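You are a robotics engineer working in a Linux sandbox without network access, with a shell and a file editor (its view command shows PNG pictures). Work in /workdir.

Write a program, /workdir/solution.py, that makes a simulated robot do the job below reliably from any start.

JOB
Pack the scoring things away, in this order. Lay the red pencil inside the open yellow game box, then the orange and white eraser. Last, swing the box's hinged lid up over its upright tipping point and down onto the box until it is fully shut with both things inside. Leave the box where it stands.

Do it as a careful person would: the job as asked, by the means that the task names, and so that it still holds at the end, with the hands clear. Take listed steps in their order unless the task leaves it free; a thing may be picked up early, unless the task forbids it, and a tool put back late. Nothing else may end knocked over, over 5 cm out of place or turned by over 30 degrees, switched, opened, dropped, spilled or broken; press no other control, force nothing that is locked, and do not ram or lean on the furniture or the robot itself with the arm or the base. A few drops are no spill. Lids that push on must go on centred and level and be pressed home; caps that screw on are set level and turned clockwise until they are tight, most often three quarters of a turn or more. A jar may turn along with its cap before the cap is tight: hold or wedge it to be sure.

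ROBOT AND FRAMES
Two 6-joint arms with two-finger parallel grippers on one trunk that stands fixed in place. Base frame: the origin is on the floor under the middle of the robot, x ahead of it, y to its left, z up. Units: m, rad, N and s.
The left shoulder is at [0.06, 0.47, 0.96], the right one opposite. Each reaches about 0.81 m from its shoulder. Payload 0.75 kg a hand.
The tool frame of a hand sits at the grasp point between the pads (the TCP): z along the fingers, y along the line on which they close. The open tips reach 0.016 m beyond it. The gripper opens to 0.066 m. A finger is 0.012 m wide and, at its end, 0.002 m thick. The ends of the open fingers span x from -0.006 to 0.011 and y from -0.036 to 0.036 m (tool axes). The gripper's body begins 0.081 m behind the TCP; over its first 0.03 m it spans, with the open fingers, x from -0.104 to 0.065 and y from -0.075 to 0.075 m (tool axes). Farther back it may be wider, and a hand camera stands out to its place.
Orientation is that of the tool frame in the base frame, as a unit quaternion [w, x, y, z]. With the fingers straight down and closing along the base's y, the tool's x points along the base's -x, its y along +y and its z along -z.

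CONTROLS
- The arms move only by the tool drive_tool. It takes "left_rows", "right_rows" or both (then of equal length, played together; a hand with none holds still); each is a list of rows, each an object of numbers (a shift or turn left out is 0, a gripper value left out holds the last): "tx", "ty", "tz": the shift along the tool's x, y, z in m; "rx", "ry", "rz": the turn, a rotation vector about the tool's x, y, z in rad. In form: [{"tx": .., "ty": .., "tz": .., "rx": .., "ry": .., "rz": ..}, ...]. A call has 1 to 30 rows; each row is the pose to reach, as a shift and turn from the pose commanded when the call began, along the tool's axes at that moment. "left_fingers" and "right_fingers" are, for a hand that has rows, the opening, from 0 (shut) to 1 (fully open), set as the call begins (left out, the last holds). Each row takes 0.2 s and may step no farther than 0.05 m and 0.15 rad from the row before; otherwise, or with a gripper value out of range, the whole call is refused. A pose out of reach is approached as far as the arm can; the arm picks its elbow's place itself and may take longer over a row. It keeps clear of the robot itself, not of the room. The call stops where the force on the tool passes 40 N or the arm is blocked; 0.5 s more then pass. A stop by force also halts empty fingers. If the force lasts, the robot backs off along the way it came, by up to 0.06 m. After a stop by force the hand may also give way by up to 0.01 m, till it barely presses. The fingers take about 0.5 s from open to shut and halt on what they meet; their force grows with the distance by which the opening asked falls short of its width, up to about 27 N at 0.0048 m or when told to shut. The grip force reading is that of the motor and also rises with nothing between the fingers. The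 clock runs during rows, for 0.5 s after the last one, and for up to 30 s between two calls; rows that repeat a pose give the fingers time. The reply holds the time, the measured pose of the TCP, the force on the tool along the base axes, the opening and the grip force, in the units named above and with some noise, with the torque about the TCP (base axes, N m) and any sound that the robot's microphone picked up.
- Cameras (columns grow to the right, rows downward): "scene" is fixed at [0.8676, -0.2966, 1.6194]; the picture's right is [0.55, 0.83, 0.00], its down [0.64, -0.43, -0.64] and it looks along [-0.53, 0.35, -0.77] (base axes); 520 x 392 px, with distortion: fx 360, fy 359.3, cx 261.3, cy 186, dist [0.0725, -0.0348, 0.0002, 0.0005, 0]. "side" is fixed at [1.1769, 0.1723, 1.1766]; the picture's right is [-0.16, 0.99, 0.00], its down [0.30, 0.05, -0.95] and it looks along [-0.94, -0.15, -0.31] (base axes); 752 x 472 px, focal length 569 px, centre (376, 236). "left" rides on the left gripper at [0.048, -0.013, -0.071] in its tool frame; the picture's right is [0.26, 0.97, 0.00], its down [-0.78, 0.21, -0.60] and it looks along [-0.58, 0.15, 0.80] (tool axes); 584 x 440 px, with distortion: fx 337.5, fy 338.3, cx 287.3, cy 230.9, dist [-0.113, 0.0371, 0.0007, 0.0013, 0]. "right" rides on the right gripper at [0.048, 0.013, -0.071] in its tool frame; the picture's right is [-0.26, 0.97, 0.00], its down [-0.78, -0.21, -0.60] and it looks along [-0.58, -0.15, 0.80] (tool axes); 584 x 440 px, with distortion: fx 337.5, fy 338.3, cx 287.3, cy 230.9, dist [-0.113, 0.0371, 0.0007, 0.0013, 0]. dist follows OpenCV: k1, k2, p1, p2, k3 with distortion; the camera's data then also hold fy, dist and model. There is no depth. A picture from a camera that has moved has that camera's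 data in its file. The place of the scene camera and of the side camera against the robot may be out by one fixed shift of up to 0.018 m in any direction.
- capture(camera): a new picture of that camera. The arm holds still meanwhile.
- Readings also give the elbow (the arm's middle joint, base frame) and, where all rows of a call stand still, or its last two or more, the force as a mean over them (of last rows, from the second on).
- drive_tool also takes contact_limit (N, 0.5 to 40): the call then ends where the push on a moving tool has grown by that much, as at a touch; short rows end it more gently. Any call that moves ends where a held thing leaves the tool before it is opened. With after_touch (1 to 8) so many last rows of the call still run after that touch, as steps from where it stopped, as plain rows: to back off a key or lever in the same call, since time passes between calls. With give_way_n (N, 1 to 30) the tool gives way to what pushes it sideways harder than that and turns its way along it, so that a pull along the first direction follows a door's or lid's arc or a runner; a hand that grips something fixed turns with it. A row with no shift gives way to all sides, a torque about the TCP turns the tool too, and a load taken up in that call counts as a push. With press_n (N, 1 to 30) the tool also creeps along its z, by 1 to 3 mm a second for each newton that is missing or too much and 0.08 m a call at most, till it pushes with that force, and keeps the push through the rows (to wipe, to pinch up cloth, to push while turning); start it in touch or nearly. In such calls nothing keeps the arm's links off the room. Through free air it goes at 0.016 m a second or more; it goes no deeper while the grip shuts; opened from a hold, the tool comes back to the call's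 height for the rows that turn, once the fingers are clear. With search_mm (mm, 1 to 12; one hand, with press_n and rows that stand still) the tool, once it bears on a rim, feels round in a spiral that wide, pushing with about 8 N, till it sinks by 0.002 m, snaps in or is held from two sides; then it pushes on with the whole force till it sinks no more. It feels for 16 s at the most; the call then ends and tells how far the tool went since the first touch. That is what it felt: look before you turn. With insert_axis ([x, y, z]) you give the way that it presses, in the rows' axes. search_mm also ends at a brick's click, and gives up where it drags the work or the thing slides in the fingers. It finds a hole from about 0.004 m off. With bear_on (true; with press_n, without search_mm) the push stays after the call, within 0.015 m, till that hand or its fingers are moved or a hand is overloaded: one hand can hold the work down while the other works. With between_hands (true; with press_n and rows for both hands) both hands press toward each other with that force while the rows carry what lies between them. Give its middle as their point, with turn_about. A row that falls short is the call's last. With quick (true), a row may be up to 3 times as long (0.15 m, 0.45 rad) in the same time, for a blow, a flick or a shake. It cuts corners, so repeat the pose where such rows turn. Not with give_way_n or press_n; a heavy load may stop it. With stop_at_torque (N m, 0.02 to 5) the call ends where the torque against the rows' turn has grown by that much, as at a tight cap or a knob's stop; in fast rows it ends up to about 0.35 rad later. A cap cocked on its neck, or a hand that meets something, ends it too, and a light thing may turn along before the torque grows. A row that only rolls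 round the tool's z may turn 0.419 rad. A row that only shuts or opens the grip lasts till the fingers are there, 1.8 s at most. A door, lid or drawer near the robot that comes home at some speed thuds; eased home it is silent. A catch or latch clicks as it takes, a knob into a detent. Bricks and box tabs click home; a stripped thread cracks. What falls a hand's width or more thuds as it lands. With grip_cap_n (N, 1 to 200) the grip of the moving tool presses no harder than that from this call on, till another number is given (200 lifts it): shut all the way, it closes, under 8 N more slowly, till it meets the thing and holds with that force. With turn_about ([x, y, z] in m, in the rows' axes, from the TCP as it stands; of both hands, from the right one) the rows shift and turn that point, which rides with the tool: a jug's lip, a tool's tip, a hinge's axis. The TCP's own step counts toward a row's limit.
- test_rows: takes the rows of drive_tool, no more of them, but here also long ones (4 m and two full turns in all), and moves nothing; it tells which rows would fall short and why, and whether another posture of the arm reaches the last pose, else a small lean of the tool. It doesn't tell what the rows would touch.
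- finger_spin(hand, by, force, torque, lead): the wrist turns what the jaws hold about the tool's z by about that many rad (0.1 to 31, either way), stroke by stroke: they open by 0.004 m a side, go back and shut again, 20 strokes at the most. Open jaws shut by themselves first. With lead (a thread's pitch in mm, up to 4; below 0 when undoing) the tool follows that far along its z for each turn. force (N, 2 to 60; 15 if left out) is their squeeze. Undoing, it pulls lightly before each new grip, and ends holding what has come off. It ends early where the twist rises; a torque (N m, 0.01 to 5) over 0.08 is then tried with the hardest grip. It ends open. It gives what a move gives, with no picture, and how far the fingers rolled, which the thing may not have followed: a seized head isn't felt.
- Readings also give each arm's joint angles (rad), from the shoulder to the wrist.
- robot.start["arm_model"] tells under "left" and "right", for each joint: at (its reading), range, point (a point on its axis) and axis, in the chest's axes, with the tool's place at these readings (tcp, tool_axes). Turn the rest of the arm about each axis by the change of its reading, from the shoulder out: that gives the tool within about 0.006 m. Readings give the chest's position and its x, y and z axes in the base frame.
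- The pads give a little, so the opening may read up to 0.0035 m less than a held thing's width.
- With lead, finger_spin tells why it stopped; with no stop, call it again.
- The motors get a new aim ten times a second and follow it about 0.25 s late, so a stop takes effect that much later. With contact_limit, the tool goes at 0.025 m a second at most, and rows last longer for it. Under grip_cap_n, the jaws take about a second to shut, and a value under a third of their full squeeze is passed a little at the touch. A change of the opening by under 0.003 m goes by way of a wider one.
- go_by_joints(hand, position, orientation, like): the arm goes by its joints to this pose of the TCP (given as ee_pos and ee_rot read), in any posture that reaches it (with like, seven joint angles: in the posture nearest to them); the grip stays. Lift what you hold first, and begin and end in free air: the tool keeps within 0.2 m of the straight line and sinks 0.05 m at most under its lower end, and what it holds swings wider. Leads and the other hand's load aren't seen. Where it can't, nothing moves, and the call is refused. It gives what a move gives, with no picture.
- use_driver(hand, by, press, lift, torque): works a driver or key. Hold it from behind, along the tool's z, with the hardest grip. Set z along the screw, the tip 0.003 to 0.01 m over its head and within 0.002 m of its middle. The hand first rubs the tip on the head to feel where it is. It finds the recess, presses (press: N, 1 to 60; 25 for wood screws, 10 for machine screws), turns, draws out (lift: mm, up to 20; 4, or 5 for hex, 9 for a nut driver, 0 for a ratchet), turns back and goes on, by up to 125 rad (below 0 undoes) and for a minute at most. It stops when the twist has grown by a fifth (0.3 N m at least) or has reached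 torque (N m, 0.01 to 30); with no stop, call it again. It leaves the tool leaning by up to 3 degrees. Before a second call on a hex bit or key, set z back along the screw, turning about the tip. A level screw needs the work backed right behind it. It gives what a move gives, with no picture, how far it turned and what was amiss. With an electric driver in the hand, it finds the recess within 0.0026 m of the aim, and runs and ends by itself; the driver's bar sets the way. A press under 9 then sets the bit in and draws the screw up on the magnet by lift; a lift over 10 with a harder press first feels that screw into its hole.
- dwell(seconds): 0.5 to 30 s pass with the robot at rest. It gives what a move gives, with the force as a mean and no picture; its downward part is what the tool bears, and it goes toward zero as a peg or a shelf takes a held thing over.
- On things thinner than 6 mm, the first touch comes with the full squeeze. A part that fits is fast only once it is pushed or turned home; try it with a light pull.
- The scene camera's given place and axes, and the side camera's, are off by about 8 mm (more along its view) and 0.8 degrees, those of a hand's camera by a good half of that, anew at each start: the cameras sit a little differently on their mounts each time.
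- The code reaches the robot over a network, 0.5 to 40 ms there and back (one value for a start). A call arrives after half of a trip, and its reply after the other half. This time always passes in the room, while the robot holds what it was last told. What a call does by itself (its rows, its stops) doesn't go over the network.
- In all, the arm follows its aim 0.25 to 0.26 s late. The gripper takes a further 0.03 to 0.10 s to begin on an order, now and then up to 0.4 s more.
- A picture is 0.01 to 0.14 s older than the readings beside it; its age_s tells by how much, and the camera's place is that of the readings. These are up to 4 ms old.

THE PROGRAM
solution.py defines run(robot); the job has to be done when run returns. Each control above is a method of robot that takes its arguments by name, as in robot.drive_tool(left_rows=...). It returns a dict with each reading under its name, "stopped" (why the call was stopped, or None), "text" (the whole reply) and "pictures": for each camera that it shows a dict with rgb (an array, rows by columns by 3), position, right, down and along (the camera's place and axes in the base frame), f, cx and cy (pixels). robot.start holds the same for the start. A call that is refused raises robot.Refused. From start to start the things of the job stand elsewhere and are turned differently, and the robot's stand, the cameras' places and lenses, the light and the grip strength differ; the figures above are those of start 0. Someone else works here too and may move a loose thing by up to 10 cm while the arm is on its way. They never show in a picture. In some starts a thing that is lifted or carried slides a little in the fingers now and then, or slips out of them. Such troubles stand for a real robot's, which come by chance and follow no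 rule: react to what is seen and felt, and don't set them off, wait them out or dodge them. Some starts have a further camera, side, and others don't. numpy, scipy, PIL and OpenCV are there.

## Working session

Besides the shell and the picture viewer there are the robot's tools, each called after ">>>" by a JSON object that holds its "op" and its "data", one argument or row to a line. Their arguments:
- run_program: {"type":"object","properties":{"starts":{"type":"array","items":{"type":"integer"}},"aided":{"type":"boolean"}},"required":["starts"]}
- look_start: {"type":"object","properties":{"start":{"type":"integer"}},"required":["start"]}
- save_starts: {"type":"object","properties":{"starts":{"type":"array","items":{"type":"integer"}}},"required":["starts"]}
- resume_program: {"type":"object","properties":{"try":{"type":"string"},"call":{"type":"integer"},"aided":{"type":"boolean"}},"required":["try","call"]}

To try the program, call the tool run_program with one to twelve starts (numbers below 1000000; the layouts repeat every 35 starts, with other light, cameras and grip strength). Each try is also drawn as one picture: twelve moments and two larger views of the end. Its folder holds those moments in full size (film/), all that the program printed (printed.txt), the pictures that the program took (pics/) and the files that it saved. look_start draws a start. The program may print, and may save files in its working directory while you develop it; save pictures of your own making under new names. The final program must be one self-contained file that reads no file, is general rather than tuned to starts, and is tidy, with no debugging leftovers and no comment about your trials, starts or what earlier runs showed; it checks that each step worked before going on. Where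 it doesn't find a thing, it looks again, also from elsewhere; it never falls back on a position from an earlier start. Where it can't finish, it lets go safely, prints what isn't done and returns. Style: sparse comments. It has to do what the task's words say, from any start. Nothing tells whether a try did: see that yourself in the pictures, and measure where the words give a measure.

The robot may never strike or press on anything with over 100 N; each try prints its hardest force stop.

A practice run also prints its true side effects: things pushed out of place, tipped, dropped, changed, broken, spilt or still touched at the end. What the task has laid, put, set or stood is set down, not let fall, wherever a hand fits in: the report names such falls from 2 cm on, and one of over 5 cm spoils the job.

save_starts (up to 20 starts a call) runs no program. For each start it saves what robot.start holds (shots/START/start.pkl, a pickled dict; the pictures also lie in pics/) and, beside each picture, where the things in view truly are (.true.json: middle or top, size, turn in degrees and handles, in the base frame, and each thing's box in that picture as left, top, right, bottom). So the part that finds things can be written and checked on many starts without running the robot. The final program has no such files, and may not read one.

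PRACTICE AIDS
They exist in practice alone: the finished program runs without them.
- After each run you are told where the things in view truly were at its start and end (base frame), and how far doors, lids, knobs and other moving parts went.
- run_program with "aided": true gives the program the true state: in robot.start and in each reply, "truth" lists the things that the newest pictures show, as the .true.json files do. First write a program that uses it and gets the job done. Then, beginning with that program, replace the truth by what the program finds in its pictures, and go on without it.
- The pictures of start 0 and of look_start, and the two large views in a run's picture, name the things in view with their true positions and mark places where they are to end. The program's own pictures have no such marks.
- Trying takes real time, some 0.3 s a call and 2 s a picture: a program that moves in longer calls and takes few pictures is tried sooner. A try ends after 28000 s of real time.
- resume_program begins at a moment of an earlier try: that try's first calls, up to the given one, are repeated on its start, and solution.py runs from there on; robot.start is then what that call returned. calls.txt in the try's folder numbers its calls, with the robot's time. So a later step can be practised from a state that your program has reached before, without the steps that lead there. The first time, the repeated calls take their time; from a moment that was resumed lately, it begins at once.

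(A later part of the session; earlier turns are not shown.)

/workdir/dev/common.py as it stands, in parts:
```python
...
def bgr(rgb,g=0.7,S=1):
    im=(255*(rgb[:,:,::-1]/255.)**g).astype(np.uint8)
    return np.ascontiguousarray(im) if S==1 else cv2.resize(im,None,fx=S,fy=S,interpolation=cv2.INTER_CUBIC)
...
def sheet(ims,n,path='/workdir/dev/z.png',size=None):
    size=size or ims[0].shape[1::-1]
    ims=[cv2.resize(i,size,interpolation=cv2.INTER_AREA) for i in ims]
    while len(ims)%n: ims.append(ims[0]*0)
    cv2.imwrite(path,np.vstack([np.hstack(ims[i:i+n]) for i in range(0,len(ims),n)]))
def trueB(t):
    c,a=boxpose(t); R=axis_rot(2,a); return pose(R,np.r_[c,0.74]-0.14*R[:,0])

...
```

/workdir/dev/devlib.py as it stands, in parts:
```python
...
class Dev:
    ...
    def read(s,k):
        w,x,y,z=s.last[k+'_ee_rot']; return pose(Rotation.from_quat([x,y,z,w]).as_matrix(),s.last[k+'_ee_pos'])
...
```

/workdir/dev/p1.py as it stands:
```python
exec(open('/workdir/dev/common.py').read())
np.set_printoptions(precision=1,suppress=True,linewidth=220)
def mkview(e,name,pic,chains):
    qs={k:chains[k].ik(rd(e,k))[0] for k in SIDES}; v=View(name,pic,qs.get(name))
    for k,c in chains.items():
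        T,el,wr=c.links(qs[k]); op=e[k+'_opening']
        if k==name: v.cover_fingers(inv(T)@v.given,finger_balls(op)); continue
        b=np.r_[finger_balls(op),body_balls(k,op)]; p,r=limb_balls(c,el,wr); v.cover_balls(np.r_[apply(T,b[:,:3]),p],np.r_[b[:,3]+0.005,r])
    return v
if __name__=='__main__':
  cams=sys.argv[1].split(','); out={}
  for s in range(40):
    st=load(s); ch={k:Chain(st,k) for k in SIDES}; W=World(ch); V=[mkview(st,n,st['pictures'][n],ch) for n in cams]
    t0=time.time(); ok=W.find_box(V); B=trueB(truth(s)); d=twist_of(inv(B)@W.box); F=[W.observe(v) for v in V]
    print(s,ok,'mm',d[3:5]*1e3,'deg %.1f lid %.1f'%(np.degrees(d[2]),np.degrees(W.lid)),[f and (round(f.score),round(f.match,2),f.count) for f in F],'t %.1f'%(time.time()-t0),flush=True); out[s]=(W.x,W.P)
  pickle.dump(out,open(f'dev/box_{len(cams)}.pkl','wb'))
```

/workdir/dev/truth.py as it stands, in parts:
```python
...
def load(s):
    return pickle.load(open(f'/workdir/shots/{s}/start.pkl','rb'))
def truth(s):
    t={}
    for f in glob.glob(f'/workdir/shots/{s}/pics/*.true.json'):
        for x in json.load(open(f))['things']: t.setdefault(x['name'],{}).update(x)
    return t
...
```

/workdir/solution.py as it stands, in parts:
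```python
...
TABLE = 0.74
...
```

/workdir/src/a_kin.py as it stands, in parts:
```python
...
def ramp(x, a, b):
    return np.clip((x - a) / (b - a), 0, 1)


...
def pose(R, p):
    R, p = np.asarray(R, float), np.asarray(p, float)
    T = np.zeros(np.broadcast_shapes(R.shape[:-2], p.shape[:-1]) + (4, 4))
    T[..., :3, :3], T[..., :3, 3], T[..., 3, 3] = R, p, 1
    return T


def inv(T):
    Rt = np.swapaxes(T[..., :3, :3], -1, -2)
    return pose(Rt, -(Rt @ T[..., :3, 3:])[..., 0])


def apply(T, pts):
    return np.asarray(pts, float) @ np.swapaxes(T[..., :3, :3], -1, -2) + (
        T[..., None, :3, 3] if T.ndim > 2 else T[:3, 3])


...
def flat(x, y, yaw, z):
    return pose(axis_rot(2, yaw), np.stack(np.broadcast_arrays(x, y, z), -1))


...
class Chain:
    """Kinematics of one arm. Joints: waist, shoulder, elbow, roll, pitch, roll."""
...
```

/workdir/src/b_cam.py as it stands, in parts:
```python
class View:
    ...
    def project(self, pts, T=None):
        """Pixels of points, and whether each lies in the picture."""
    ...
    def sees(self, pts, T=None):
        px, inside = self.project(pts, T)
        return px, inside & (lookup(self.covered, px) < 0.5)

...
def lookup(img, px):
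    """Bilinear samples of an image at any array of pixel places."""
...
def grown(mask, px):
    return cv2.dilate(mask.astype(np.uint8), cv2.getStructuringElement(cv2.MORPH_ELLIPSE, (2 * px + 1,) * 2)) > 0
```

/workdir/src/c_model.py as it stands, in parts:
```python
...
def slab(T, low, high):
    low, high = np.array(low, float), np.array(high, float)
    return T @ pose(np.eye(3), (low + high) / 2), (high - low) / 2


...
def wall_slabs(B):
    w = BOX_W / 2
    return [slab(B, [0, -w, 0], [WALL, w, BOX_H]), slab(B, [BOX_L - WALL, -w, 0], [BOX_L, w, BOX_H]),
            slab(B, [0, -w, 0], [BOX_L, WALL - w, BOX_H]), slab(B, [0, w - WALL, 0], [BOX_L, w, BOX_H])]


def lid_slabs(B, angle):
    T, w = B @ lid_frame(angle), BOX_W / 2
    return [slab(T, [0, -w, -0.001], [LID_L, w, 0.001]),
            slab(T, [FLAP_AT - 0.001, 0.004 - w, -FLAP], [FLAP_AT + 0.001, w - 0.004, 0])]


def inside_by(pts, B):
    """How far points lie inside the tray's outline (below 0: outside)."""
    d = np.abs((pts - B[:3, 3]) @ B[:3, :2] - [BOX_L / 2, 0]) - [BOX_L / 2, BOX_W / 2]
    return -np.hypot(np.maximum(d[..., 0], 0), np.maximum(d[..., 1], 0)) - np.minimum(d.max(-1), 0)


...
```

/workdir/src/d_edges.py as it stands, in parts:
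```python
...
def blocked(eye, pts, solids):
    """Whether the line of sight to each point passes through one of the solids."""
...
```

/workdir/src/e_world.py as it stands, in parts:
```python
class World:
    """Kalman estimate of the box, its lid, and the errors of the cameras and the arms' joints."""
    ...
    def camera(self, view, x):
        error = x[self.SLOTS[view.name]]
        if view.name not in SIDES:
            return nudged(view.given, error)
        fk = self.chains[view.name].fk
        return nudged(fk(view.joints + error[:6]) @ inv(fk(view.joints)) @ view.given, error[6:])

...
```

View /workdir/dev/z.png

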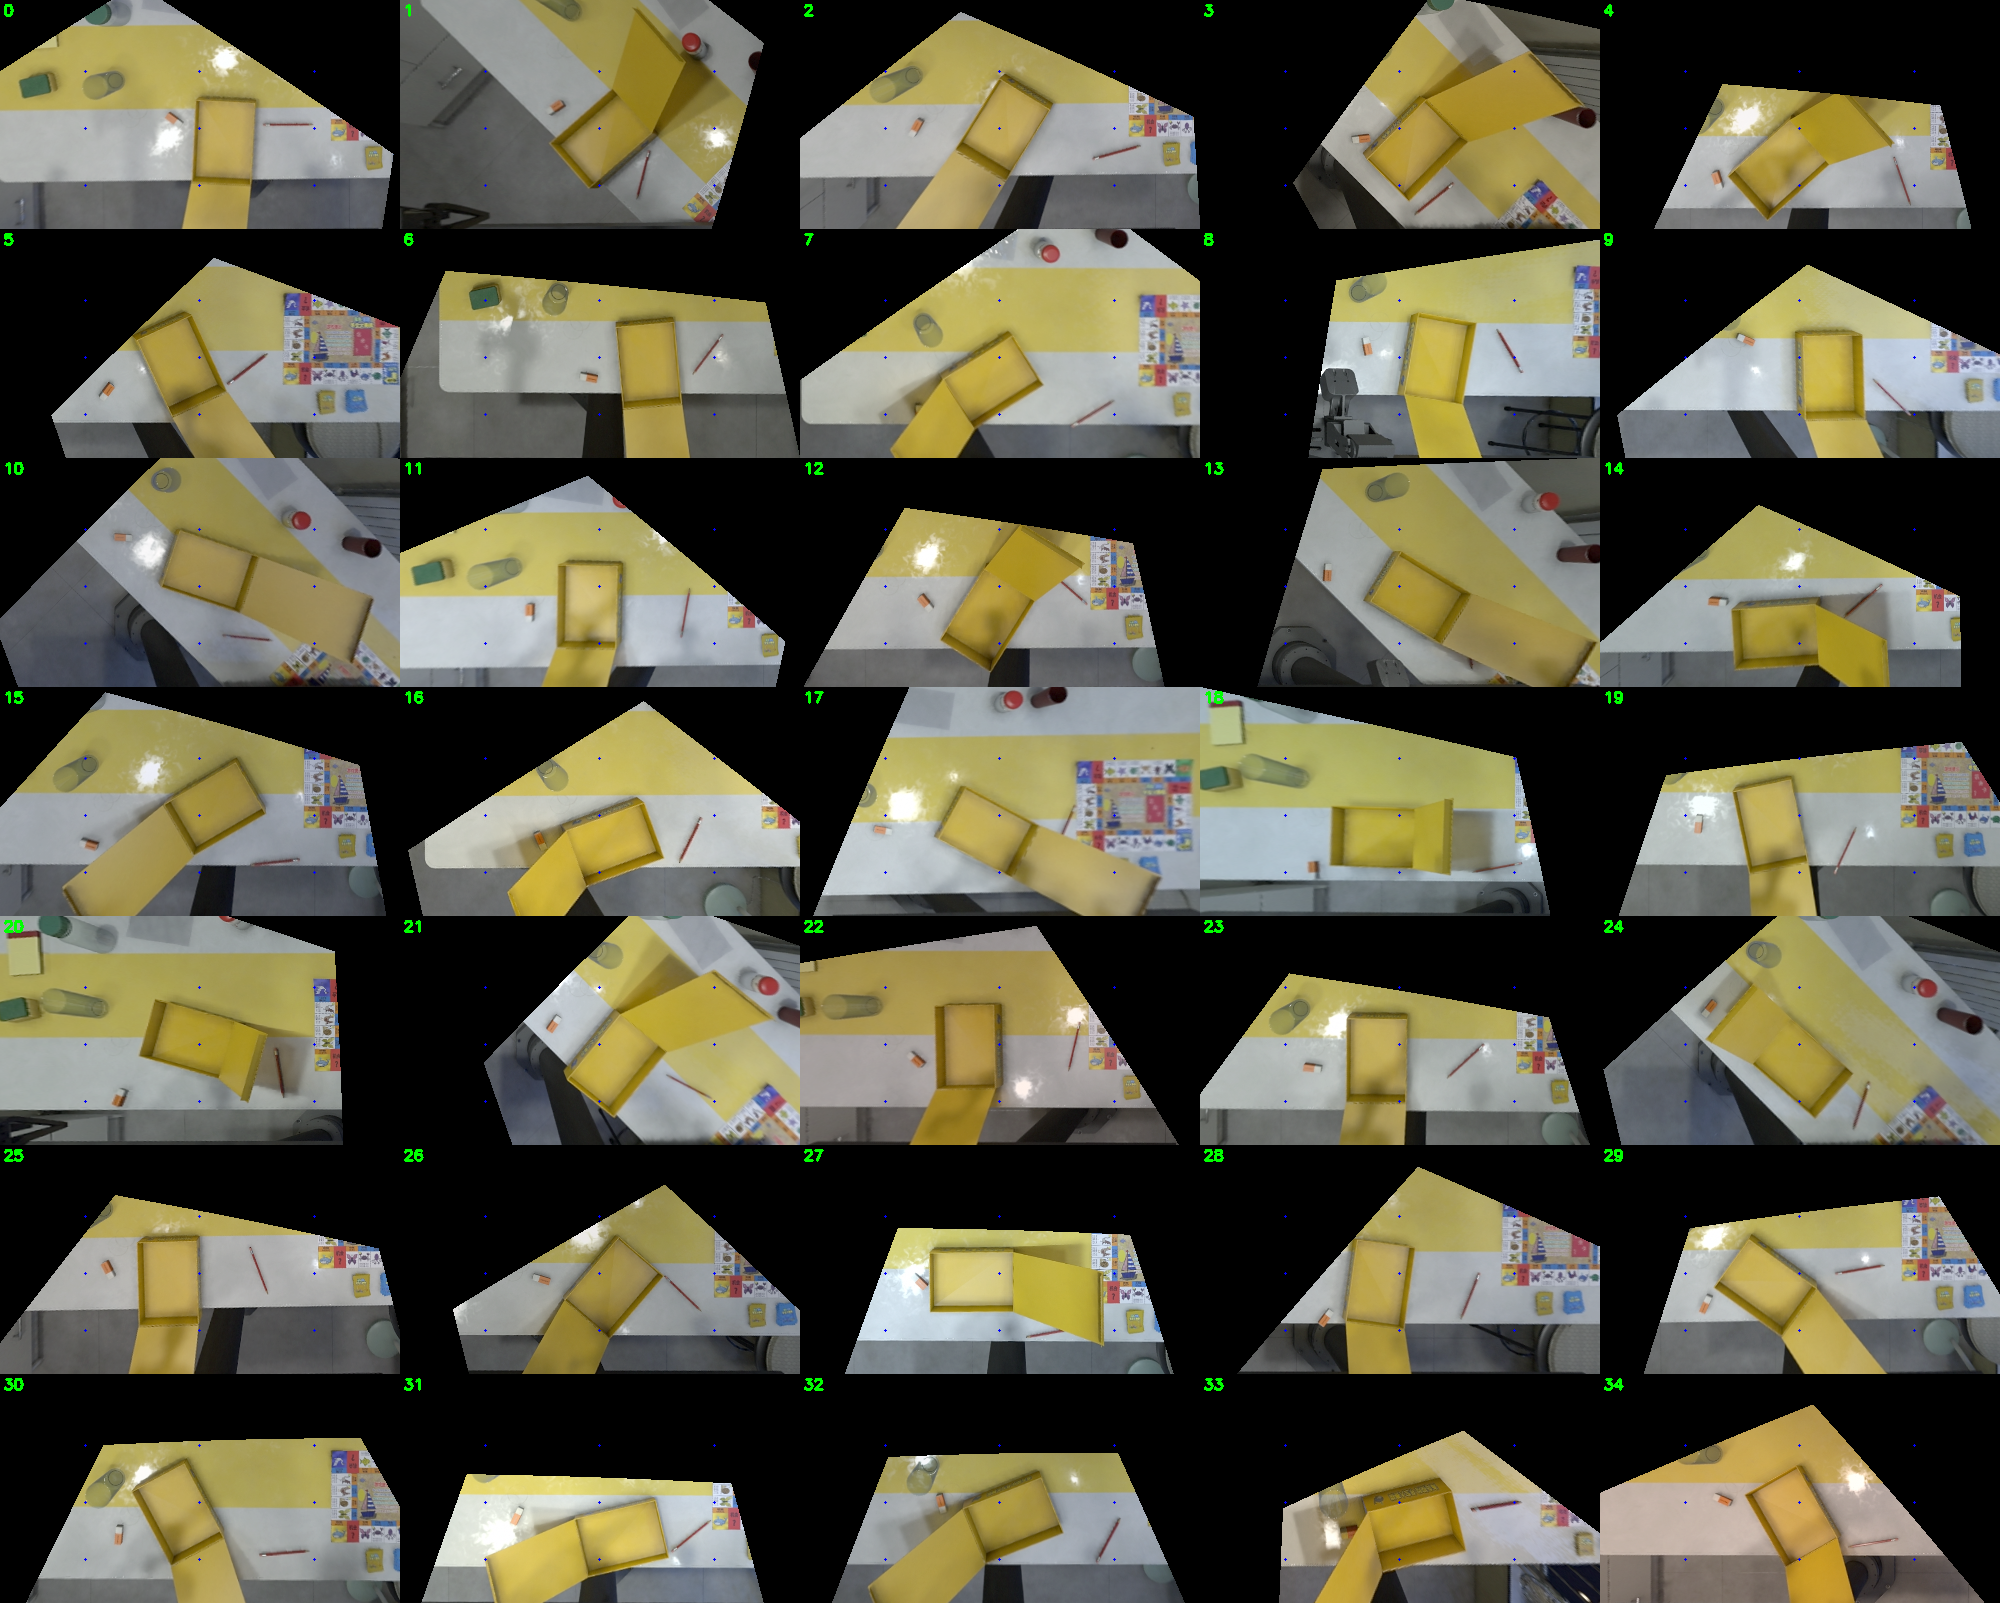

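```bash
cd /workdir; cat > dev/p3.py <<'EOF'
exec(open('/workdir/dev/p1.py').read().split("if __name__")[0])
np.set_printoptions(precision=2,suppress=True,linewidth=220)
X=pickle.load(open('dev/box_2.pkl','rb')); ims=[]
for s in range(0,40):
    st=load(s); ch={k:Chain(st,k) for k in SIDES}; W=World(ch); W.x,W.P=X[s]; t=truth(s); D=W.box@inv(trueB(t)); out=f'{s:2d}'; row=[]
    for cam in('scene','side'):
        v=mkview(st,cam,st['pictures'][cam],ch); v.T=W.camera(v,W.x)
        for n in('pencil','eraser'):
            if n not in t: continue
            F=D@flat(*t[n]['centre'][:2],np.radians(t[n]['yaw']),t[n]['centre'][2]); x,y=np.meshgrid(np.arange(-0.1,0.1,0.002),np.arange(-0.04,0.04,0.002)); P=apply(F,np.stack([x,y,0*x],-1).reshape(-1,3)).reshape(x.shape+(3,))
            px,ok=v.project(P); L=lookup(v.log,px); a=L[...,0]-L[...,1]; b=L[...,1]-L[...,2]
            row.append(bgr(lookup(v.rgb,px),S=2))
            sub=(slice(14,27),slice(25,75) if n=='pencil' else slice(40,60)); k=a[sub].argmax(0); i=np.arange(len(k))
            out+=f' | {cam[:2]} {n[0]} a {np.median(a[sub][k,i]):.2f}/{np.median(a):5.2f} b {np.median(b[sub][k,i]):5.2f}/{np.median(b):5.2f}'
    print(out); ims+=row
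sheet(ims,8)
EOF
OMP_NUM_THREADS=1 python dev/p3.py
```

```text
 0 | sc p a 0.49/-0.02 b  0.03/-0.02 | sc e a 0.40/-0.00 b  0.33/ 0.04 | si p a 0.70/-0.03 b -0.02/-0.02 | si e a 0.52/-0.01 b  0.60/ 0.07
 1 | sc p a 0.49/-0.02 b  0.03/ 0.01 | sc e a 0.47/-0.02 b  0.43/ 0.01 | si p a 0.64/ 0.10 b  0.20/ 0.03 | si e a 0.55/-0.00 b  0.59/-0.01
 2 | sc p a 0.60/-0.01 b  0.04/-0.01 | sc e a 0.50/-0.00 b  0.47/ 0.02 | si p a 0.68/-0.03 b -0.02/-0.05 | si e a 0.56/-0.01 b  0.61/ 0.00
 3 | sc p a 0.58/ 0.02 b  0.20/ 0.07 | sc e a 0.55/ 0.02 b  0.53/ 0.07 | si p a 0.75/ 0.02 b  0.27/ 0.06 | si e a 0.63/ 0.03 b  0.92/ 0.07
 4 | sc p a 0.55/-0.02 b  0.01/-0.02 | sc e a 0.49/-0.01 b  0.41/-0.00 | si p a 0.65/-0.04 b -0.16/-0.07 | si e a 0.55/-0.03 b  0.59/-0.01
 5 | sc p a 0.56/-0.03 b  0.00/-0.01 | sc e a 0.55/-0.03 b  0.66/ 0.00 | si p a 0.69/-0.02 b  0.04/-0.01 | si e a 0.53/-0.02 b  0.62/ 0.01
 6 | sc p a 0.43/-0.02 b  0.07/ 0.04 | sc e a 0.52/-0.02 b  0.57/ 0.04 | si p a 0.73/-0.05 b  0.10/ 0.01 | si e a 0.50/-0.05 b  0.59/ 0.02
 7 | sc p a 0.26/-0.03 b  0.03/ 0.01 | sc e a 0.18/ 0.16 b  0.91/ 0.97 | si p a 0.50/-0.07 b -0.09/-0.07 | si e a 0.59/ 0.09 b  0.78/ 0.47
 8 | sc p a 0.54/-0.08 b -0.01/-0.06 | sc e a 0.41/-0.07 b  0.41/-0.02 | si p a 0.48/-0.05 b -0.07/-0.05 | si e a 0.52/-0.06 b  0.54/-0.03
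 9 | sc p a 0.29/-0.07 b -0.15/-0.08 | sc e a 0.42/-0.01 b  0.33/ 0.15 | si p a 0.68/-0.02 b -0.11/-0.03 | si e a 0.57/ 0.05 b  0.73/ 0.14
10 | sc p a 0.26/-0.03 b -0.10/-0.07 | sc e a 0.38/-0.03 b  0.27/-0.03 | si p a 0.20/ 0.15 b  0.41/ 0.41 | si e a 0.49/-0.06 b  0.44/-0.11
11 | sc p a 0.47/-0.05 b -0.03/-0.06 | sc e a 0.45/-0.04 b  0.46/-0.02 | si p a 0.78/-0.07 b -0.07/-0.08 | si e a 0.52/-0.05 b  0.61/-0.04
12 | sc p a 0.58/ 0.02 b  0.05/ 0.01 | sc e a 0.47/-0.00 b  0.43/ 0.02 | si p a 0.51/ 0.20 b  0.12/ 0.22 | si e a 0.57/ 0.00 b  0.55/ 0.03
13 | sc p a 0.13/ 0.13 b  0.48/ 0.49 | sc e a 0.49/-0.04 b  0.48/ 0.01 | si p a 0.60/ 0.15 b  0.38/ 0.26 | si e a 0.52/ 0.02 b  0.46/ 0.03
14 | sc p a 0.50/ 0.04 b  0.30/ 0.09 | sc e a 0.38/-0.06 b  0.36/-0.01 | si p a 0.36/ 0.01 b -0.12/-0.04 | si e a 0.50/-0.06 b  0.55/ 0.00
15 | sc p a 0.39/-0.05 b -0.04/-0.07 | sc e a 0.45/-0.03 b  0.38/-0.02 | si p a 0.56/-0.04 b -0.10/-0.03 | si e a 0.57/-0.02 b  0.72/ 0.04
16 | sc p a 0.55/-0.02 b  0.12/ 0.02 | sc e a 0.67/ 0.15 b  1.13/ 0.60 | si p a 0.67/-0.02 b  0.08/ 0.03 | si e a 0.62/ 0.17 b  0.82/ 0.73
17 | sc p a 0.17/ 0.06 b  0.13/ 0.55 | sc e a 0.38/-0.05 b  0.29/-0.02 | si p a 0.77/ 0.04 b  0.15/ 0.03 | si e a 0.50/-0.07 b  0.53/-0.04
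18 | sc p a 0.40/-0.09 b  0.09/-0.02 | sc e a 0.38/-0.11 b  0.41/-0.05 | si p a 0.74/-0.04 b  0.09/ 0.02 | si e a 0.49/-0.06 b  0.53/-0.01
19 | sc p a 0.33/-0.05 b  0.03/ 0.01 | sc e a 0.24/-0.05 b  0.20/ 0.01 | si p a 0.60/ 0.00 b  0.06/ 0.02 | si e a 0.51/-0.01 b  0.46/ 0.02
20 | sc p a 0.49/ 0.09 b  0.27/ 0.21 | sc e a 0.41/-0.05 b  0.42/ 0.01 | si p a 0.56/ 0.11 b -0.12/ 0.17 | si e a 0.34/-0.01 b  0.30/ 0.04
21 | sc p a 0.28/ 0.02 b  0.14/ 0.00 | sc e a 0.44/-0.04 b  0.34/-0.03 | si p a 0.69/ 0.04 b  0.19/ 0.06 | si e a 0.50/-0.04 b  0.50/-0.02
22 | sc p a 0.65/ 0.05 b  0.03/ 0.01 | sc e a 0.60/ 0.05 b  0.57/ 0.02 | si p a 0.59/-0.04 b -0.02/-0.04 | si e a 0.52/-0.04 b  0.56/-0.03
23 | sc p a 0.39/-0.04 b  0.03/ 0.01 | sc e a 0.38/-0.04 b  0.34/ 0.02 | si p a 0.68/-0.05 b  0.05/-0.01 | si e a 0.54/-0.05 b  0.74/ 0.00
24 | sc p a 0.24/ 0.02 b  0.02/ 0.02 | sc e a 0.54/-0.01 b  0.76/ 0.09 | si p a 0.57/ 0.04 b  0.15/ 0.08 | si e a 0.45/-0.01 b  0.51/ 0.10
25 | sc p a 0.67/ 0.00 b  0.03/ 0.01 | sc e a 0.54/ 0.01 b  0.51/ 0.02 | si p a 0.92/-0.00 b  0.03/-0.01 | si e a 0.58/ 0.00 b  0.57/ 0.03
26 | sc p a 0.59/-0.04 b  0.04/-0.02 | sc e a 0.45/-0.02 b  0.41/ 0.03 | si p a 0.71/-0.08 b -0.01/-0.07 | si e a 0.47/-0.07 b  0.56/-0.02
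27 | sc p a 0.46/-0.05 b -0.04/-0.04 | sc e a 0.31/-0.00 b  0.18/ 0.10 | si p a 0.45/-0.05 b -0.12/-0.06 | si e a 0.52/ 0.04 b  0.59/ 0.18
28 | sc p a 0.35/-0.03 b -0.00/-0.03 | sc e a 0.51/-0.01 b  0.52/ 0.04 | si p a 0.55/-0.01 b  0.04/ 0.01 | si e a 0.20/ 0.05 b  0.38/ 0.10
29 | sc p a 0.56/-0.03 b  0.04/-0.01 | sc e a 0.24/-0.03 b  0.19/ 0.00 | si p a 0.37/-0.05 b -0.19/-0.06 | si e a 0.54/-0.04 b  0.61/-0.02
30 | sc p a 0.49/-0.02 b  0.05/ 0.01 | sc e a 0.31/-0.03 b  0.26/ 0.01 | si p a 0.71/-0.03 b -0.03/-0.05 | si e a 0.51/-0.03 b  0.54/-0.04
31 | sc p a 0.56/-0.05 b  0.04/-0.02 | sc e a 0.33/-0.01 b  0.33/ 0.07 | si p a 0.79/-0.06 b  0.11/-0.02 | si e a 0.47/-0.02 b  0.56/ 0.09
32 | sc p a 0.52/-0.06 b -0.08/-0.07 | sc e a 0.48/ 0.08 b  0.42/ 0.48 | si p a 0.48/-0.05 b -0.13/-0.09 | si e a 0.55/ 0.09 b  0.54/ 0.56
33 | sc p a 0.58/ 0.01 b -0.05/-0.05 | sc e a 0.68/ 0.23 b  0.61/ 0.71 | si p a 0.29/-0.07 b -0.21/-0.07 | si e a 0.47/ 0.08 b  0.53/ 0.36
34 | sc p a 0.37/ 0.13 b  0.09/ 0.08 | sc e a 0.69/ 0.12 b  0.71/ 0.08 | si p a 0.87/ 0.00 b  0.14/ 0.04 | si e a 0.57/-0.00 b  0.64/ 0.05
35 | sc p a 0.54/-0.01 b  0.08/ 0.03 | sc e a 0.54/ 0.00 b  0.60/ 0.07 | si p a 0.74/ 0.05 b  0.13/ 0.05 | si e a 0.56/ 0.16 b  0.57/ 0.65
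36 | sc p a 0.47/ 0.02 b  0.09/ 0.05 | sc e a 0.49/ 0.00 b  0.43/ 0.04 | si p a 0.76/ 0.03 b -0.04/ 0.04 | si e a 0.59/ 0.04 b  0.64/ 0.05
37 | sc p a 0.46/-0.03 b -0.01/-0.03 | sc e a 0.38/-0.02 b  0.25/-0.01 | si p a 0.64/-0.03 b  0.03/-0.01 | si e a 0.54/-0.03 b  0.58/-0.00
38 | sc p a 0.45/ 0.00 b  0.06/ 0.04 | sc e a 0.57/ 0.00 b  0.64/ 0.06 | si p a 0.69/ 0.23 b  0.41/ 0.53 | si e a 0.52/-0.02 b  0.57/ 0.05
39 | sc p a 0.56/-0.01 b  0.01/ 0.00 | sc e a 0.58/-0.00 b  0.67/ 0.02 | si p a 0.61/-0.00 b -0.07/-0.03 | si e a 0.57/ 0.01 b  0.54/ 0.04
```

View /workdir/dev/z.png

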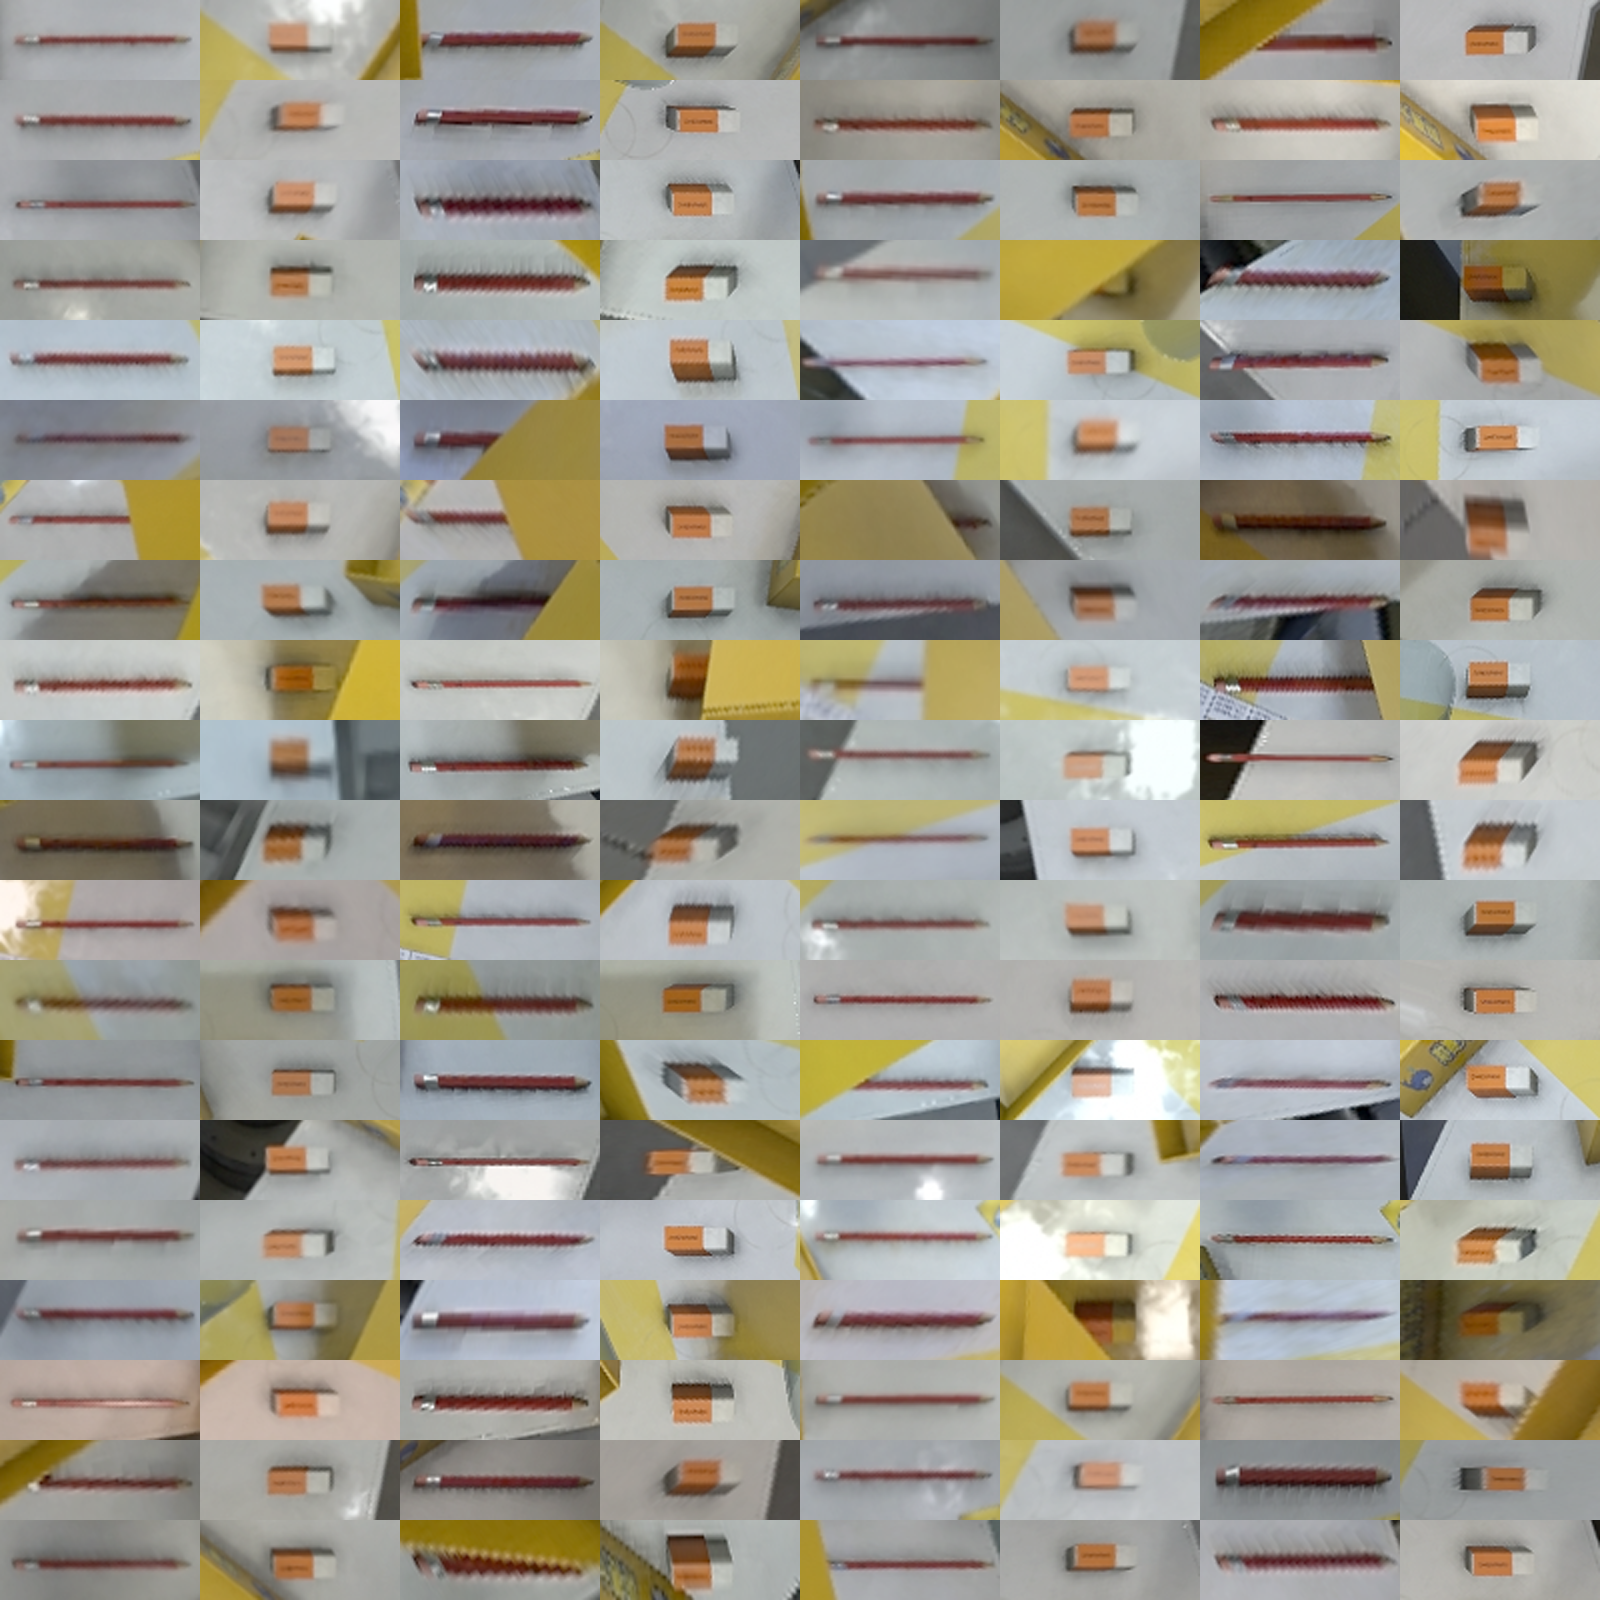

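```bash
cd /workdir; cat > src/f_things.py <<'EOF'


# size is the whole thing, with room for its uneven ends; paint is its red or orange part.
Kind = namedtuple("Kind", "name size paint orange openings held")
PENCIL = Kind("pencil", (0.184, 0.008, 0.008), (0.138, 0.0075, 0.007), False, (0.036, 0.024), (0.0025, 0.011))
ERASER = Kind("eraser", (0.078, 0.022, 0.012), (0.04, 0.022, 0.012), True, (0.05, 0.038), (0.008, 0.032))
Sighting = namedtuple("Sighting", "pose score seen")


def ground(world, xy):
    return TABLE + FLOOR * (inside_by(np.r_[xy[:2], 0], world.box) > 0)


def level_grid(centre, half, step):
    x, y = (np.arange(-round(h / step), round(h / step) + 1) * step for h in half)
    return np.stack(np.broadcast_arrays(x[:, None], y, 0), -1) + centre


def match_paint(world, view, kind, centre, half, step, yaws, count=1):
    """Slides the thing's outline over a top view of the red or orange in a picture."""
    eye, centre = view.T[:3, 3], np.r_[centre[:2], ground(world, centre)]
    pts = level_grid(centre, half, step)
    px, seen = view.sees(pts)
    hidden = blocked(eye, pts, wall_slabs(world.box) + [(T, h + 0.002) for T, h in lid_slabs(world.box, world.lid)])
    seen = (seen & ~hidden).astype(np.float32)
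    r, g, b = np.moveaxis(lookup(view.log, px), -1, 0)
    coded = np.clip(np.where(seen, r - g, 0.1) * 100 + 100, 0, 255).astype(np.uint8)
    red = ramp(r - g - (cv2.medianBlur(coded, int(0.045 / step) * 2 + 1) / 100 - 1), 0.08, 0.26).astype(np.float32)
    paint = red * ramp((g - b) / np.maximum(r - g, 0.2), 0.3, 0.55) if kind.orange else red
    inner, outer = seen * (paint - 0.3) / 0.7, seen * red
    length, width, height = kind.paint
    patch = level_grid(centre, [length / 2 + 0.04] * 2, step)
    blurred = max(1, round(np.linalg.norm(eye - centre) * 0.005 / step))
    scores, shapes = [], []
    for yaw in yaws:
        shape = blocked(eye, patch, [slab(flat(*centre[:2], yaw, centre[2]), [-length / 2, -width / 2, -1e-4],
                                          [length / 2, width / 2, height])])
        around = grown(shape, blurred + round(width * 1.2 / step)) & ~grown(shape, blurred + 1)
        shapes.append((shape / shape.sum()).astype(np.float32))
        scores.append(cv2.filter2D(inner, -1, shapes[-1], borderType=cv2.BORDER_CONSTANT) - cv2.filter2D(
            outer, -1, (2.5 * around / around.sum()).astype(np.float32), borderType=cv2.BORDER_CONSTANT))
    scores = np.array(scores) - 0.05 * np.linalg.norm(pts - centre, axis=-1).astype(np.float32)
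    found = []
    for _ in range(count):
        k, i, j = np.unravel_index(scores.argmax(), scores.shape)
        share = cv2.filter2D(seen, -1, shapes[k], borderType=cv2.BORDER_CONSTANT)[i, j]
        found.append(Sighting(flat(*pts[i, j, :2], yaws[k], centre[2]), scores[k, i, j], share))
        scores[:, np.linalg.norm(pts - pts[i, j], axis=-1) < 0.05] = -1
    return found


def sightings(world, view, kind, centre=(0.5, 0.0), half=(0.36, 0.62)):
    """Where a picture shows the thing, best first."""
    found = []
    for rough in match_paint(world, view, kind, centre, half, 0.003, np.arange(0, np.pi, np.pi / 30), 3):
        if rough.score > 0.1:
            yaw = np.arctan2(rough.pose[1, 0], rough.pose[0, 0])
            turns = np.arange(0, np.pi, np.pi / 45) if kind.orange else np.linspace(-0.16, 0.16, 13)
            found += match_paint(world, view, kind, rough.pose[:3, 3], [kind.paint[0] / 2 + 0.04] * 2, 0.0015, yaw + turns)
    return sorted((s for s in found if s.score > max(0.3, 0.55 * s.seen)), key=lambda s: -s.score)
EOF
cat > dev/p4.py <<'EOF'
exec(open('/workdir/dev/p1.py').read().split("if __name__")[0])
def report(S,t,D,n):
    o=''
    for s_ in S:
        if n not in t: o+=' ?'; continue
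        F=D@flat(*t[n]['centre'][:2],np.radians(t[n]['yaw']),0)@pose(np.eye(3),[0.006 if n=='pencil' else -0.008,0,0]); d=inv(F)@s_.pose; a=np.degrees(np.arctan(d[1,0]/d[0,0]))
        o+=f' [{s_.score:.2f}/{s_.seen:.2f} '+(f'{d[0,3]*1e3:.0f},{d[1,3]*1e3:.0f},{a:.0f}]' if np.hypot(*d[:2,3])<0.06 else f'FALSE {s_.pose[0,3]:.2f},{s_.pose[1,3]:.2f}]')
    return o
if __name__=='__main__':
  X=pickle.load(open('dev/box_2.pkl','rb'))
  for s in range(int(sys.argv[1]),40,2):
    st=load(s); ch={k:Chain(st,k) for k in SIDES}; W=World(ch); W.x,W.P=X[s]; t=truth(s); D=W.box@inv(trueB(t)); out=f'{s:2d}'; t0=time.time()
    for cam in('scene','side'):
        v=mkview(st,cam,st['pictures'][cam],ch); v.T=W.camera(v,W.x)
        for k in(PENCIL,ERASER): out+=f' | {cam[:2]} {k.name[0]}'+report(sightings(W,v,k),t,D,k.name)
    print(out,f't{time.time()-t0:.1f}',flush=True)
EOF
(OMP_NUM_THREADS=1 python dev/p4.py 0 > dev/o1.txt 2>&1 &  OMP_NUM_THREADS=1 python dev/p4.py 1 > dev/o2.txt 2>&1; wait); cat dev/o1.txt dev/o2.txt | sort -n
```

```text
 0 | sc p [0.89/1.00 1,-1,-1] [0.85/0.95 1,-1,-1] [0.80/0.91 3,-2,-1] | sc e [0.83/1.00 -4,-4,0] | si p [0.77/1.00 6,-3,-1] [0.75/0.97 4,-3,-0] [0.67/0.85 7,-3,-1] | si e [0.73/1.00 -1,-1,-2] t2.9
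 1 | sc p [0.84/1.00 3,-1,-1] [0.81/0.96 3,-1,-1] | sc e [0.84/1.00 2,-4,1] | si p [0.65/0.88 5,3,1] [0.61/1.00 FALSE 0.23,-0.38] | si e [0.73/1.00 -6,-1,-7] t3.0
 2 | sc p [0.90/1.00 2,-1,-0] [0.88/0.97 2,-1,-0] [0.66/1.00 FALSE 0.54,-0.52] | sc e [0.77/1.00 7,-5,-5] | si p [0.86/1.00 4,-5,-0] [0.81/0.92 4,-5,-0] [0.64/1.00 FALSE 0.54,-0.52] | si e [0.69/1.00 3,-2,1] t3.0
 3 | sc p [0.88/1.00 3,4,0] [0.59/1.00 FALSE 0.19,-0.53] [0.58/1.00 FALSE 0.19,-0.53] | sc e [0.88/1.00 -2,2,-1] | si p [0.76/1.00 6,4,0] [0.57/1.00 FALSE 0.18,-0.54] [0.57/1.00 FALSE 0.18,-0.54] | si e [0.85/1.00 2,3,-1] t3.0
 4 | sc p [0.95/1.00 9,4,0] [0.89/0.91 9,4,0] [0.34/0.55 FALSE 0.43,-0.52] | sc e [0.83/1.00 1,-3,-2] | si p [0.90/1.00 7,6,0] [0.87/0.96 7,6,0] [0.57/1.00 FALSE 0.42,-0.52] | si e [0.85/1.00 -1,-1,-0] t2.8
 5 | sc p [0.88/1.00 5,-3,-0] [0.64/1.00 FALSE 0.47,-0.36] [0.55/0.83 FALSE 0.66,-0.48] | sc e [0.89/1.00 2,1,1] | si p [0.94/1.00 -2,-3,-0] [0.93/1.00 -2,-3,-0] [0.92/1.00 -2,-3,-0] | si e [0.68/1.00 2,-1,-11] t2.9
 6 | sc p [0.82/1.00 1,3,-0] [0.82/1.00 1,3,-0] [0.82/1.00 1,3,-0] | sc e [0.93/1.00 -3,1,-1] | si p [0.85/1.00 1,3,1] [0.85/1.00 -1,4,1] [0.84/1.00 1,3,1] | si e [0.73/1.00 -5,3,-5] t2.8
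 7 | sc p [0.66/1.00 FALSE 0.47,-0.55] [0.62/1.00 5,-8,-1] | sc e | si p [0.78/1.00 6,-3,-1] [0.75/0.91 8,-3,0] [0.58/1.00 FALSE 0.47,-0.53] | si e [0.82/1.00 -7,2,1] t2.7
 8 | sc p [0.94/1.00 -4,-3,0] [0.93/1.00 -2,-2,0] [0.93/1.00 -1,-3,0] | sc e [0.95/1.00 -0,0,0] [0.60/1.00 FALSE 0.57,-0.63] | si p [0.74/1.00 -1,-1,2] [0.70/1.00 4,-0,2] [0.69/1.00 4,-0,0] | si e [0.85/1.00 -2,-1,-8] t2.8
 9 | sc p [0.73/1.00 -4,2,0] [0.72/1.00 -4,2,0] [0.62/1.00 FALSE 0.52,-0.53] | sc e [0.70/1.00 -7,1,-1] | si p [0.74/1.00 -2,2,-1] [0.73/1.00 -2,2,-1] [0.73/1.00 -2,2,-1] | si e [0.69/1.00 2,3,9] t2.7
10 | sc p [0.75/1.00 8,-3,-0] [0.75/0.93 2,-2,-0] | sc e [0.91/1.00 -5,-2,-2] | si p | si e [0.66/1.00 -6,1,-8] t3.0
11 | sc p [0.90/1.00 -4,-1,-1] | sc e [0.80/1.00 4,-4,1] | si p [0.82/1.00 -2,-3,1] [0.81/0.98 -2,-3,1] [0.63/1.00 FALSE 0.43,-0.51] | si e [0.66/1.00 3,-3,1] t3.1
12 | sc p [0.68/1.00 FALSE 0.49,-0.39] [0.58/0.68 -5,-1,-1] | sc e [0.92/1.00 -5,-3,2] | si p [0.58/1.00 FALSE 0.49,-0.37] [0.35/0.50 -4,-2,2] [0.35/0.50 -4,-2,2] | si e [0.83/1.00 -3,1,0] t2.8
13 | sc p | sc e [0.96/1.00 -3,1,1] | si p [0.60/1.00 -1,0,2] | si e [0.86/1.00 -6,7,-9] t3.6
14 | sc p [0.84/1.00 3,2,-1] [0.83/1.00 3,2,-1] [0.51/0.91 FALSE 0.48,-0.47] | sc e [0.73/1.00 -9,-1,8] | si p [0.85/0.99 FALSE 0.66,-0.54] [0.63/1.00 FALSE 0.48,-0.47] [0.43/0.77 -1,4,-1] | si e [0.79/1.00 -3,1,-4] [0.55/1.00 FALSE 0.67,-0.55] t2.9
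15 | sc p [0.87/1.00 -0,4,1] [0.83/0.96 1,4,1] [0.67/1.00 FALSE 0.52,-0.43] | sc e [0.79/1.00 2,2,-6] | si p [0.80/1.00 4,2,1] [0.64/1.00 FALSE 0.53,-0.42] [0.61/1.00 FALSE 0.71,-0.49] | si e [0.75/1.00 -1,4,-6] [0.56/1.00 FALSE 0.71,-0.50] t4.1
16 | sc p [0.91/1.00 3,5,-0] [0.90/0.98 3,5,0] | sc e [0.76/1.00 -1,-2,-5] | si p [0.75/1.00 6,3,-0] [0.74/1.00 6,3,-0] [0.69/0.89 6,3,-0] | si e [0.76/0.85 -2,-5,13] t2.7
17 | sc p [0.78/1.00 FALSE 0.62,-0.41] [0.55/0.80 FALSE 0.62,-0.45] | sc e [0.86/1.00 -4,-2,4] | si p [0.78/0.93 3,4,0] [0.78/0.91 3,4,0] [0.64/1.00 FALSE 0.44,-0.33] | si e [0.89/1.00 -5,-1,2] t3.3
18 | sc p [0.92/1.00 -1,3,-0] [0.84/0.90 -1,3,-0] | sc e [0.69/1.00 -3,-4,-2] | si p [0.72/1.00 -1,4,-0] [0.71/0.96 -2,5,-0] [0.65/0.88 -1,4,-0] | si e [0.73/1.00 -0,-3,26] t3.1
19 | sc p [0.84/1.00 -4,-7,-0] [0.65/1.00 FALSE 0.53,-0.42] | sc e [0.72/1.00 -7,4,-7] | si p [0.83/1.00 1,-3,1] [0.83/0.99 1,-3,1] | si e [0.71/1.00 -10,1,-29] t3.3
20 | sc p [0.75/1.00 5,2,-0] [0.58/0.95 FALSE 0.67,-0.47] [0.50/0.89 FALSE 0.66,-0.47] | sc e [0.82/1.00 -9,3,-5] | si p [0.67/1.00 FALSE 0.48,-0.47] [0.65/1.00 6,-1,-0] | si e [0.73/1.00 -17,2,-23] t3.4
21 | sc p | sc e [0.83/1.00 -2,1,-2] [0.59/1.00 FALSE 0.17,-0.42] | si p [0.66/1.00 1,3,0] [0.64/0.96 1,3,0] [0.39/0.59 FALSE 0.14,-0.46] | si e [0.70/1.00 -8,6,-32] t2.8
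22 | sc p [0.89/1.00 3,3,-1] [0.84/0.94 3,3,-1] | sc e [0.85/1.00 0,4,-3] | si p [0.66/1.00 5,1,1] [0.65/1.00 FALSE 0.49,-0.37] [0.64/1.00 FALSE 0.67,-0.44] | si e [0.80/1.00 -4,4,7] t2.9
23 | sc p [0.79/1.00 -0,4,-1] [0.79/1.00 -0,4,-1] [0.65/1.00 FALSE 0.47,-0.48] | sc e [0.78/1.00 -7,-1,1] | si p [0.85/1.00 1,1,1] [0.68/1.00 FALSE 0.65,-0.52] [0.59/1.00 FALSE 0.47,-0.46] | si e [0.75/1.00 -2,-3,-1] [0.56/1.00 FALSE 0.66,-0.52] t2.8
24 | sc p | sc e [0.95/1.00 -1,-3,1] [0.72/1.00 FALSE 0.16,-0.29] | si p [0.74/1.00 1,5,-0] [0.74/1.00 3,4,1] [0.70/0.95 5,5,1] | si e [0.72/1.00 -7,-2,-3] t2.9
25 | sc p [0.96/1.00 3,-1,0] [0.94/0.97 3,-1,0] [0.66/1.00 FALSE 0.59,-0.48] | sc e [0.94/1.00 -2,-5,2] | si p [0.90/1.00 7,2,0] [0.71/1.00 FALSE 0.77,-0.54] [0.59/1.00 FALSE 0.58,-0.48] | si e [0.71/1.00 1,0,-2] [0.64/1.00 FALSE 0.77,-0.54] t2.6
26 | sc p [0.95/1.00 7,2,1] [0.94/1.00 7,2,1] [0.65/1.00 FALSE 0.48,-0.47] | sc e [0.92/1.00 -1,2,1] | si p [0.81/1.00 3,1,-1] [0.81/1.00 1,1,-1] | si e [0.63/0.98 12,5,21] t2.9
27 | sc p [0.61/0.84 4,5,0] | sc e [0.57/1.00 -2,2,8] | si p [0.71/1.00 -5,4,0] [0.70/1.00 2,4,0] [0.66/1.00 FALSE 0.65,-0.43] | si e [0.74/1.00 -3,1,2] t3.2
28 | sc p [0.77/1.00 3,3,-1] [0.67/1.00 FALSE 0.52,-0.42] | sc e [0.95/1.00 -7,-1,2] | si p [0.67/1.00 9,1,0] [0.62/1.00 -17,1,0] [0.54/0.87 FALSE 0.53,-0.42] | si e t3.7
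29 | sc p [0.87/1.00 4,-2,1] [0.84/0.96 4,-2,1] [0.66/1.00 FALSE 0.54,-0.42] | sc e [0.68/1.00 -8,3,-4] | si p [0.68/1.00 FALSE 0.72,-0.48] [0.59/1.00 -0,-1,-1] [0.55/0.96 FALSE 0.54,-0.43] | si e [0.94/1.00 -3,0,2] [0.42/0.67 FALSE 0.54,-0.38] t3.1
30 | sc p [0.89/1.00 3,-6,-0] [0.83/0.94 2,-6,-0] [0.65/1.00 FALSE 0.43,-0.53] | sc e [0.72/1.00 -7,3,-2] | si p [0.83/1.00 10,-2,-0] [0.74/0.98 -16,-1,-0] [0.61/1.00 FALSE 0.43,-0.52] | si e [0.74/1.00 -5,-0,0] t3.3
31 | sc p [0.90/1.00 3,-5,0] [0.89/1.00 3,-5,0] | sc e [0.77/1.00 -7,3,-2] | si p [0.92/1.00 3,-2,0] [0.92/1.00 3,-2,0] [0.62/0.96 FALSE 0.48,-0.46] | si e [0.72/1.00 -12,4,-14] t3.6
32 | sc p [0.86/1.00 4,-7,-0] [0.85/1.00 4,-7,-0] [0.84/0.97 4,-7,-0] | sc e [0.74/1.00 1,-5,-3] | si p [0.79/1.00 0,-1,-0] [0.78/1.00 -2,-0,-0] [0.58/1.00 FALSE 0.48,-0.56] | si e [0.79/1.00 -2,0,-3] t2.5
33 | sc p [0.77/1.00 8,-2,-1] [0.76/0.97 5,-1,-0] [0.69/0.85 8,-2,-1] | sc e [0.58/0.66 2,2,4] | si p [0.71/1.00 FALSE 0.66,-0.62] [0.62/1.00 FALSE 0.47,-0.56] | si e [0.64/0.97 -14,0,-14] t3.0
34 | sc p | sc e [0.84/1.00 5,2,4] | si p [0.87/1.00 -1,2,0] [0.84/0.94 -1,2,0] [0.82/0.95 4,3,0] | si e [0.95/1.00 -1,3,0] t3.0
35 | sc p [0.88/1.00 5,-2,-0] [0.83/0.94 5,-2,-0] [0.81/0.91 5,-2,-0] | sc e [0.89/1.00 -3,-4,1] | si p [0.85/1.00 2,-1,-0] [0.85/1.00 2,-1,-0] [0.69/0.85 6,-1,-0] | si e [0.65/1.00 -8,-2,15] t2.5
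36 | sc p [0.84/1.00 2,4,1] [0.59/1.00 FALSE 0.21,-0.38] [0.57/1.00 FALSE 0.29,-0.55] | sc e [0.88/1.00 -4,-1,-0] | si p [0.75/1.00 4,-0,-0] [0.73/0.96 2,1,-0] | si e [0.73/1.00 3,-4,-8] t2.8
37 | sc p [0.89/1.00 2,-6,-0] [0.88/0.98 2,-6,-0] [0.66/1.00 FALSE 0.53,-0.51] | sc e [0.77/1.00 7,-5,-1] | si p [0.81/1.00 3,-5,-0] [0.78/0.96 2,-5,-0] | si e t2.7
38 | sc p [0.72/1.00 2,4,0] [0.72/1.00 2,4,0] | sc e [0.88/1.00 1,2,-3] | si p [0.90/1.00 FALSE 0.76,-0.56] [0.87/1.00 FALSE 0.76,-0.56] [0.63/0.79 9,4,0] | si e [0.84/0.97 -3,-0,-11] t2.7
39 | sc p [0.84/1.00 7,4,0] [0.75/0.85 12,4,0] [0.56/0.87 FALSE 0.45,-0.52] | sc e [0.77/1.00 2,-4,-5] | si p [0.82/1.00 7,1,0] [0.78/0.92 7,1,0] [0.59/1.00 FALSE 0.44,-0.50] | si e [0.80/1.00 -1,0,1] t2.7
```

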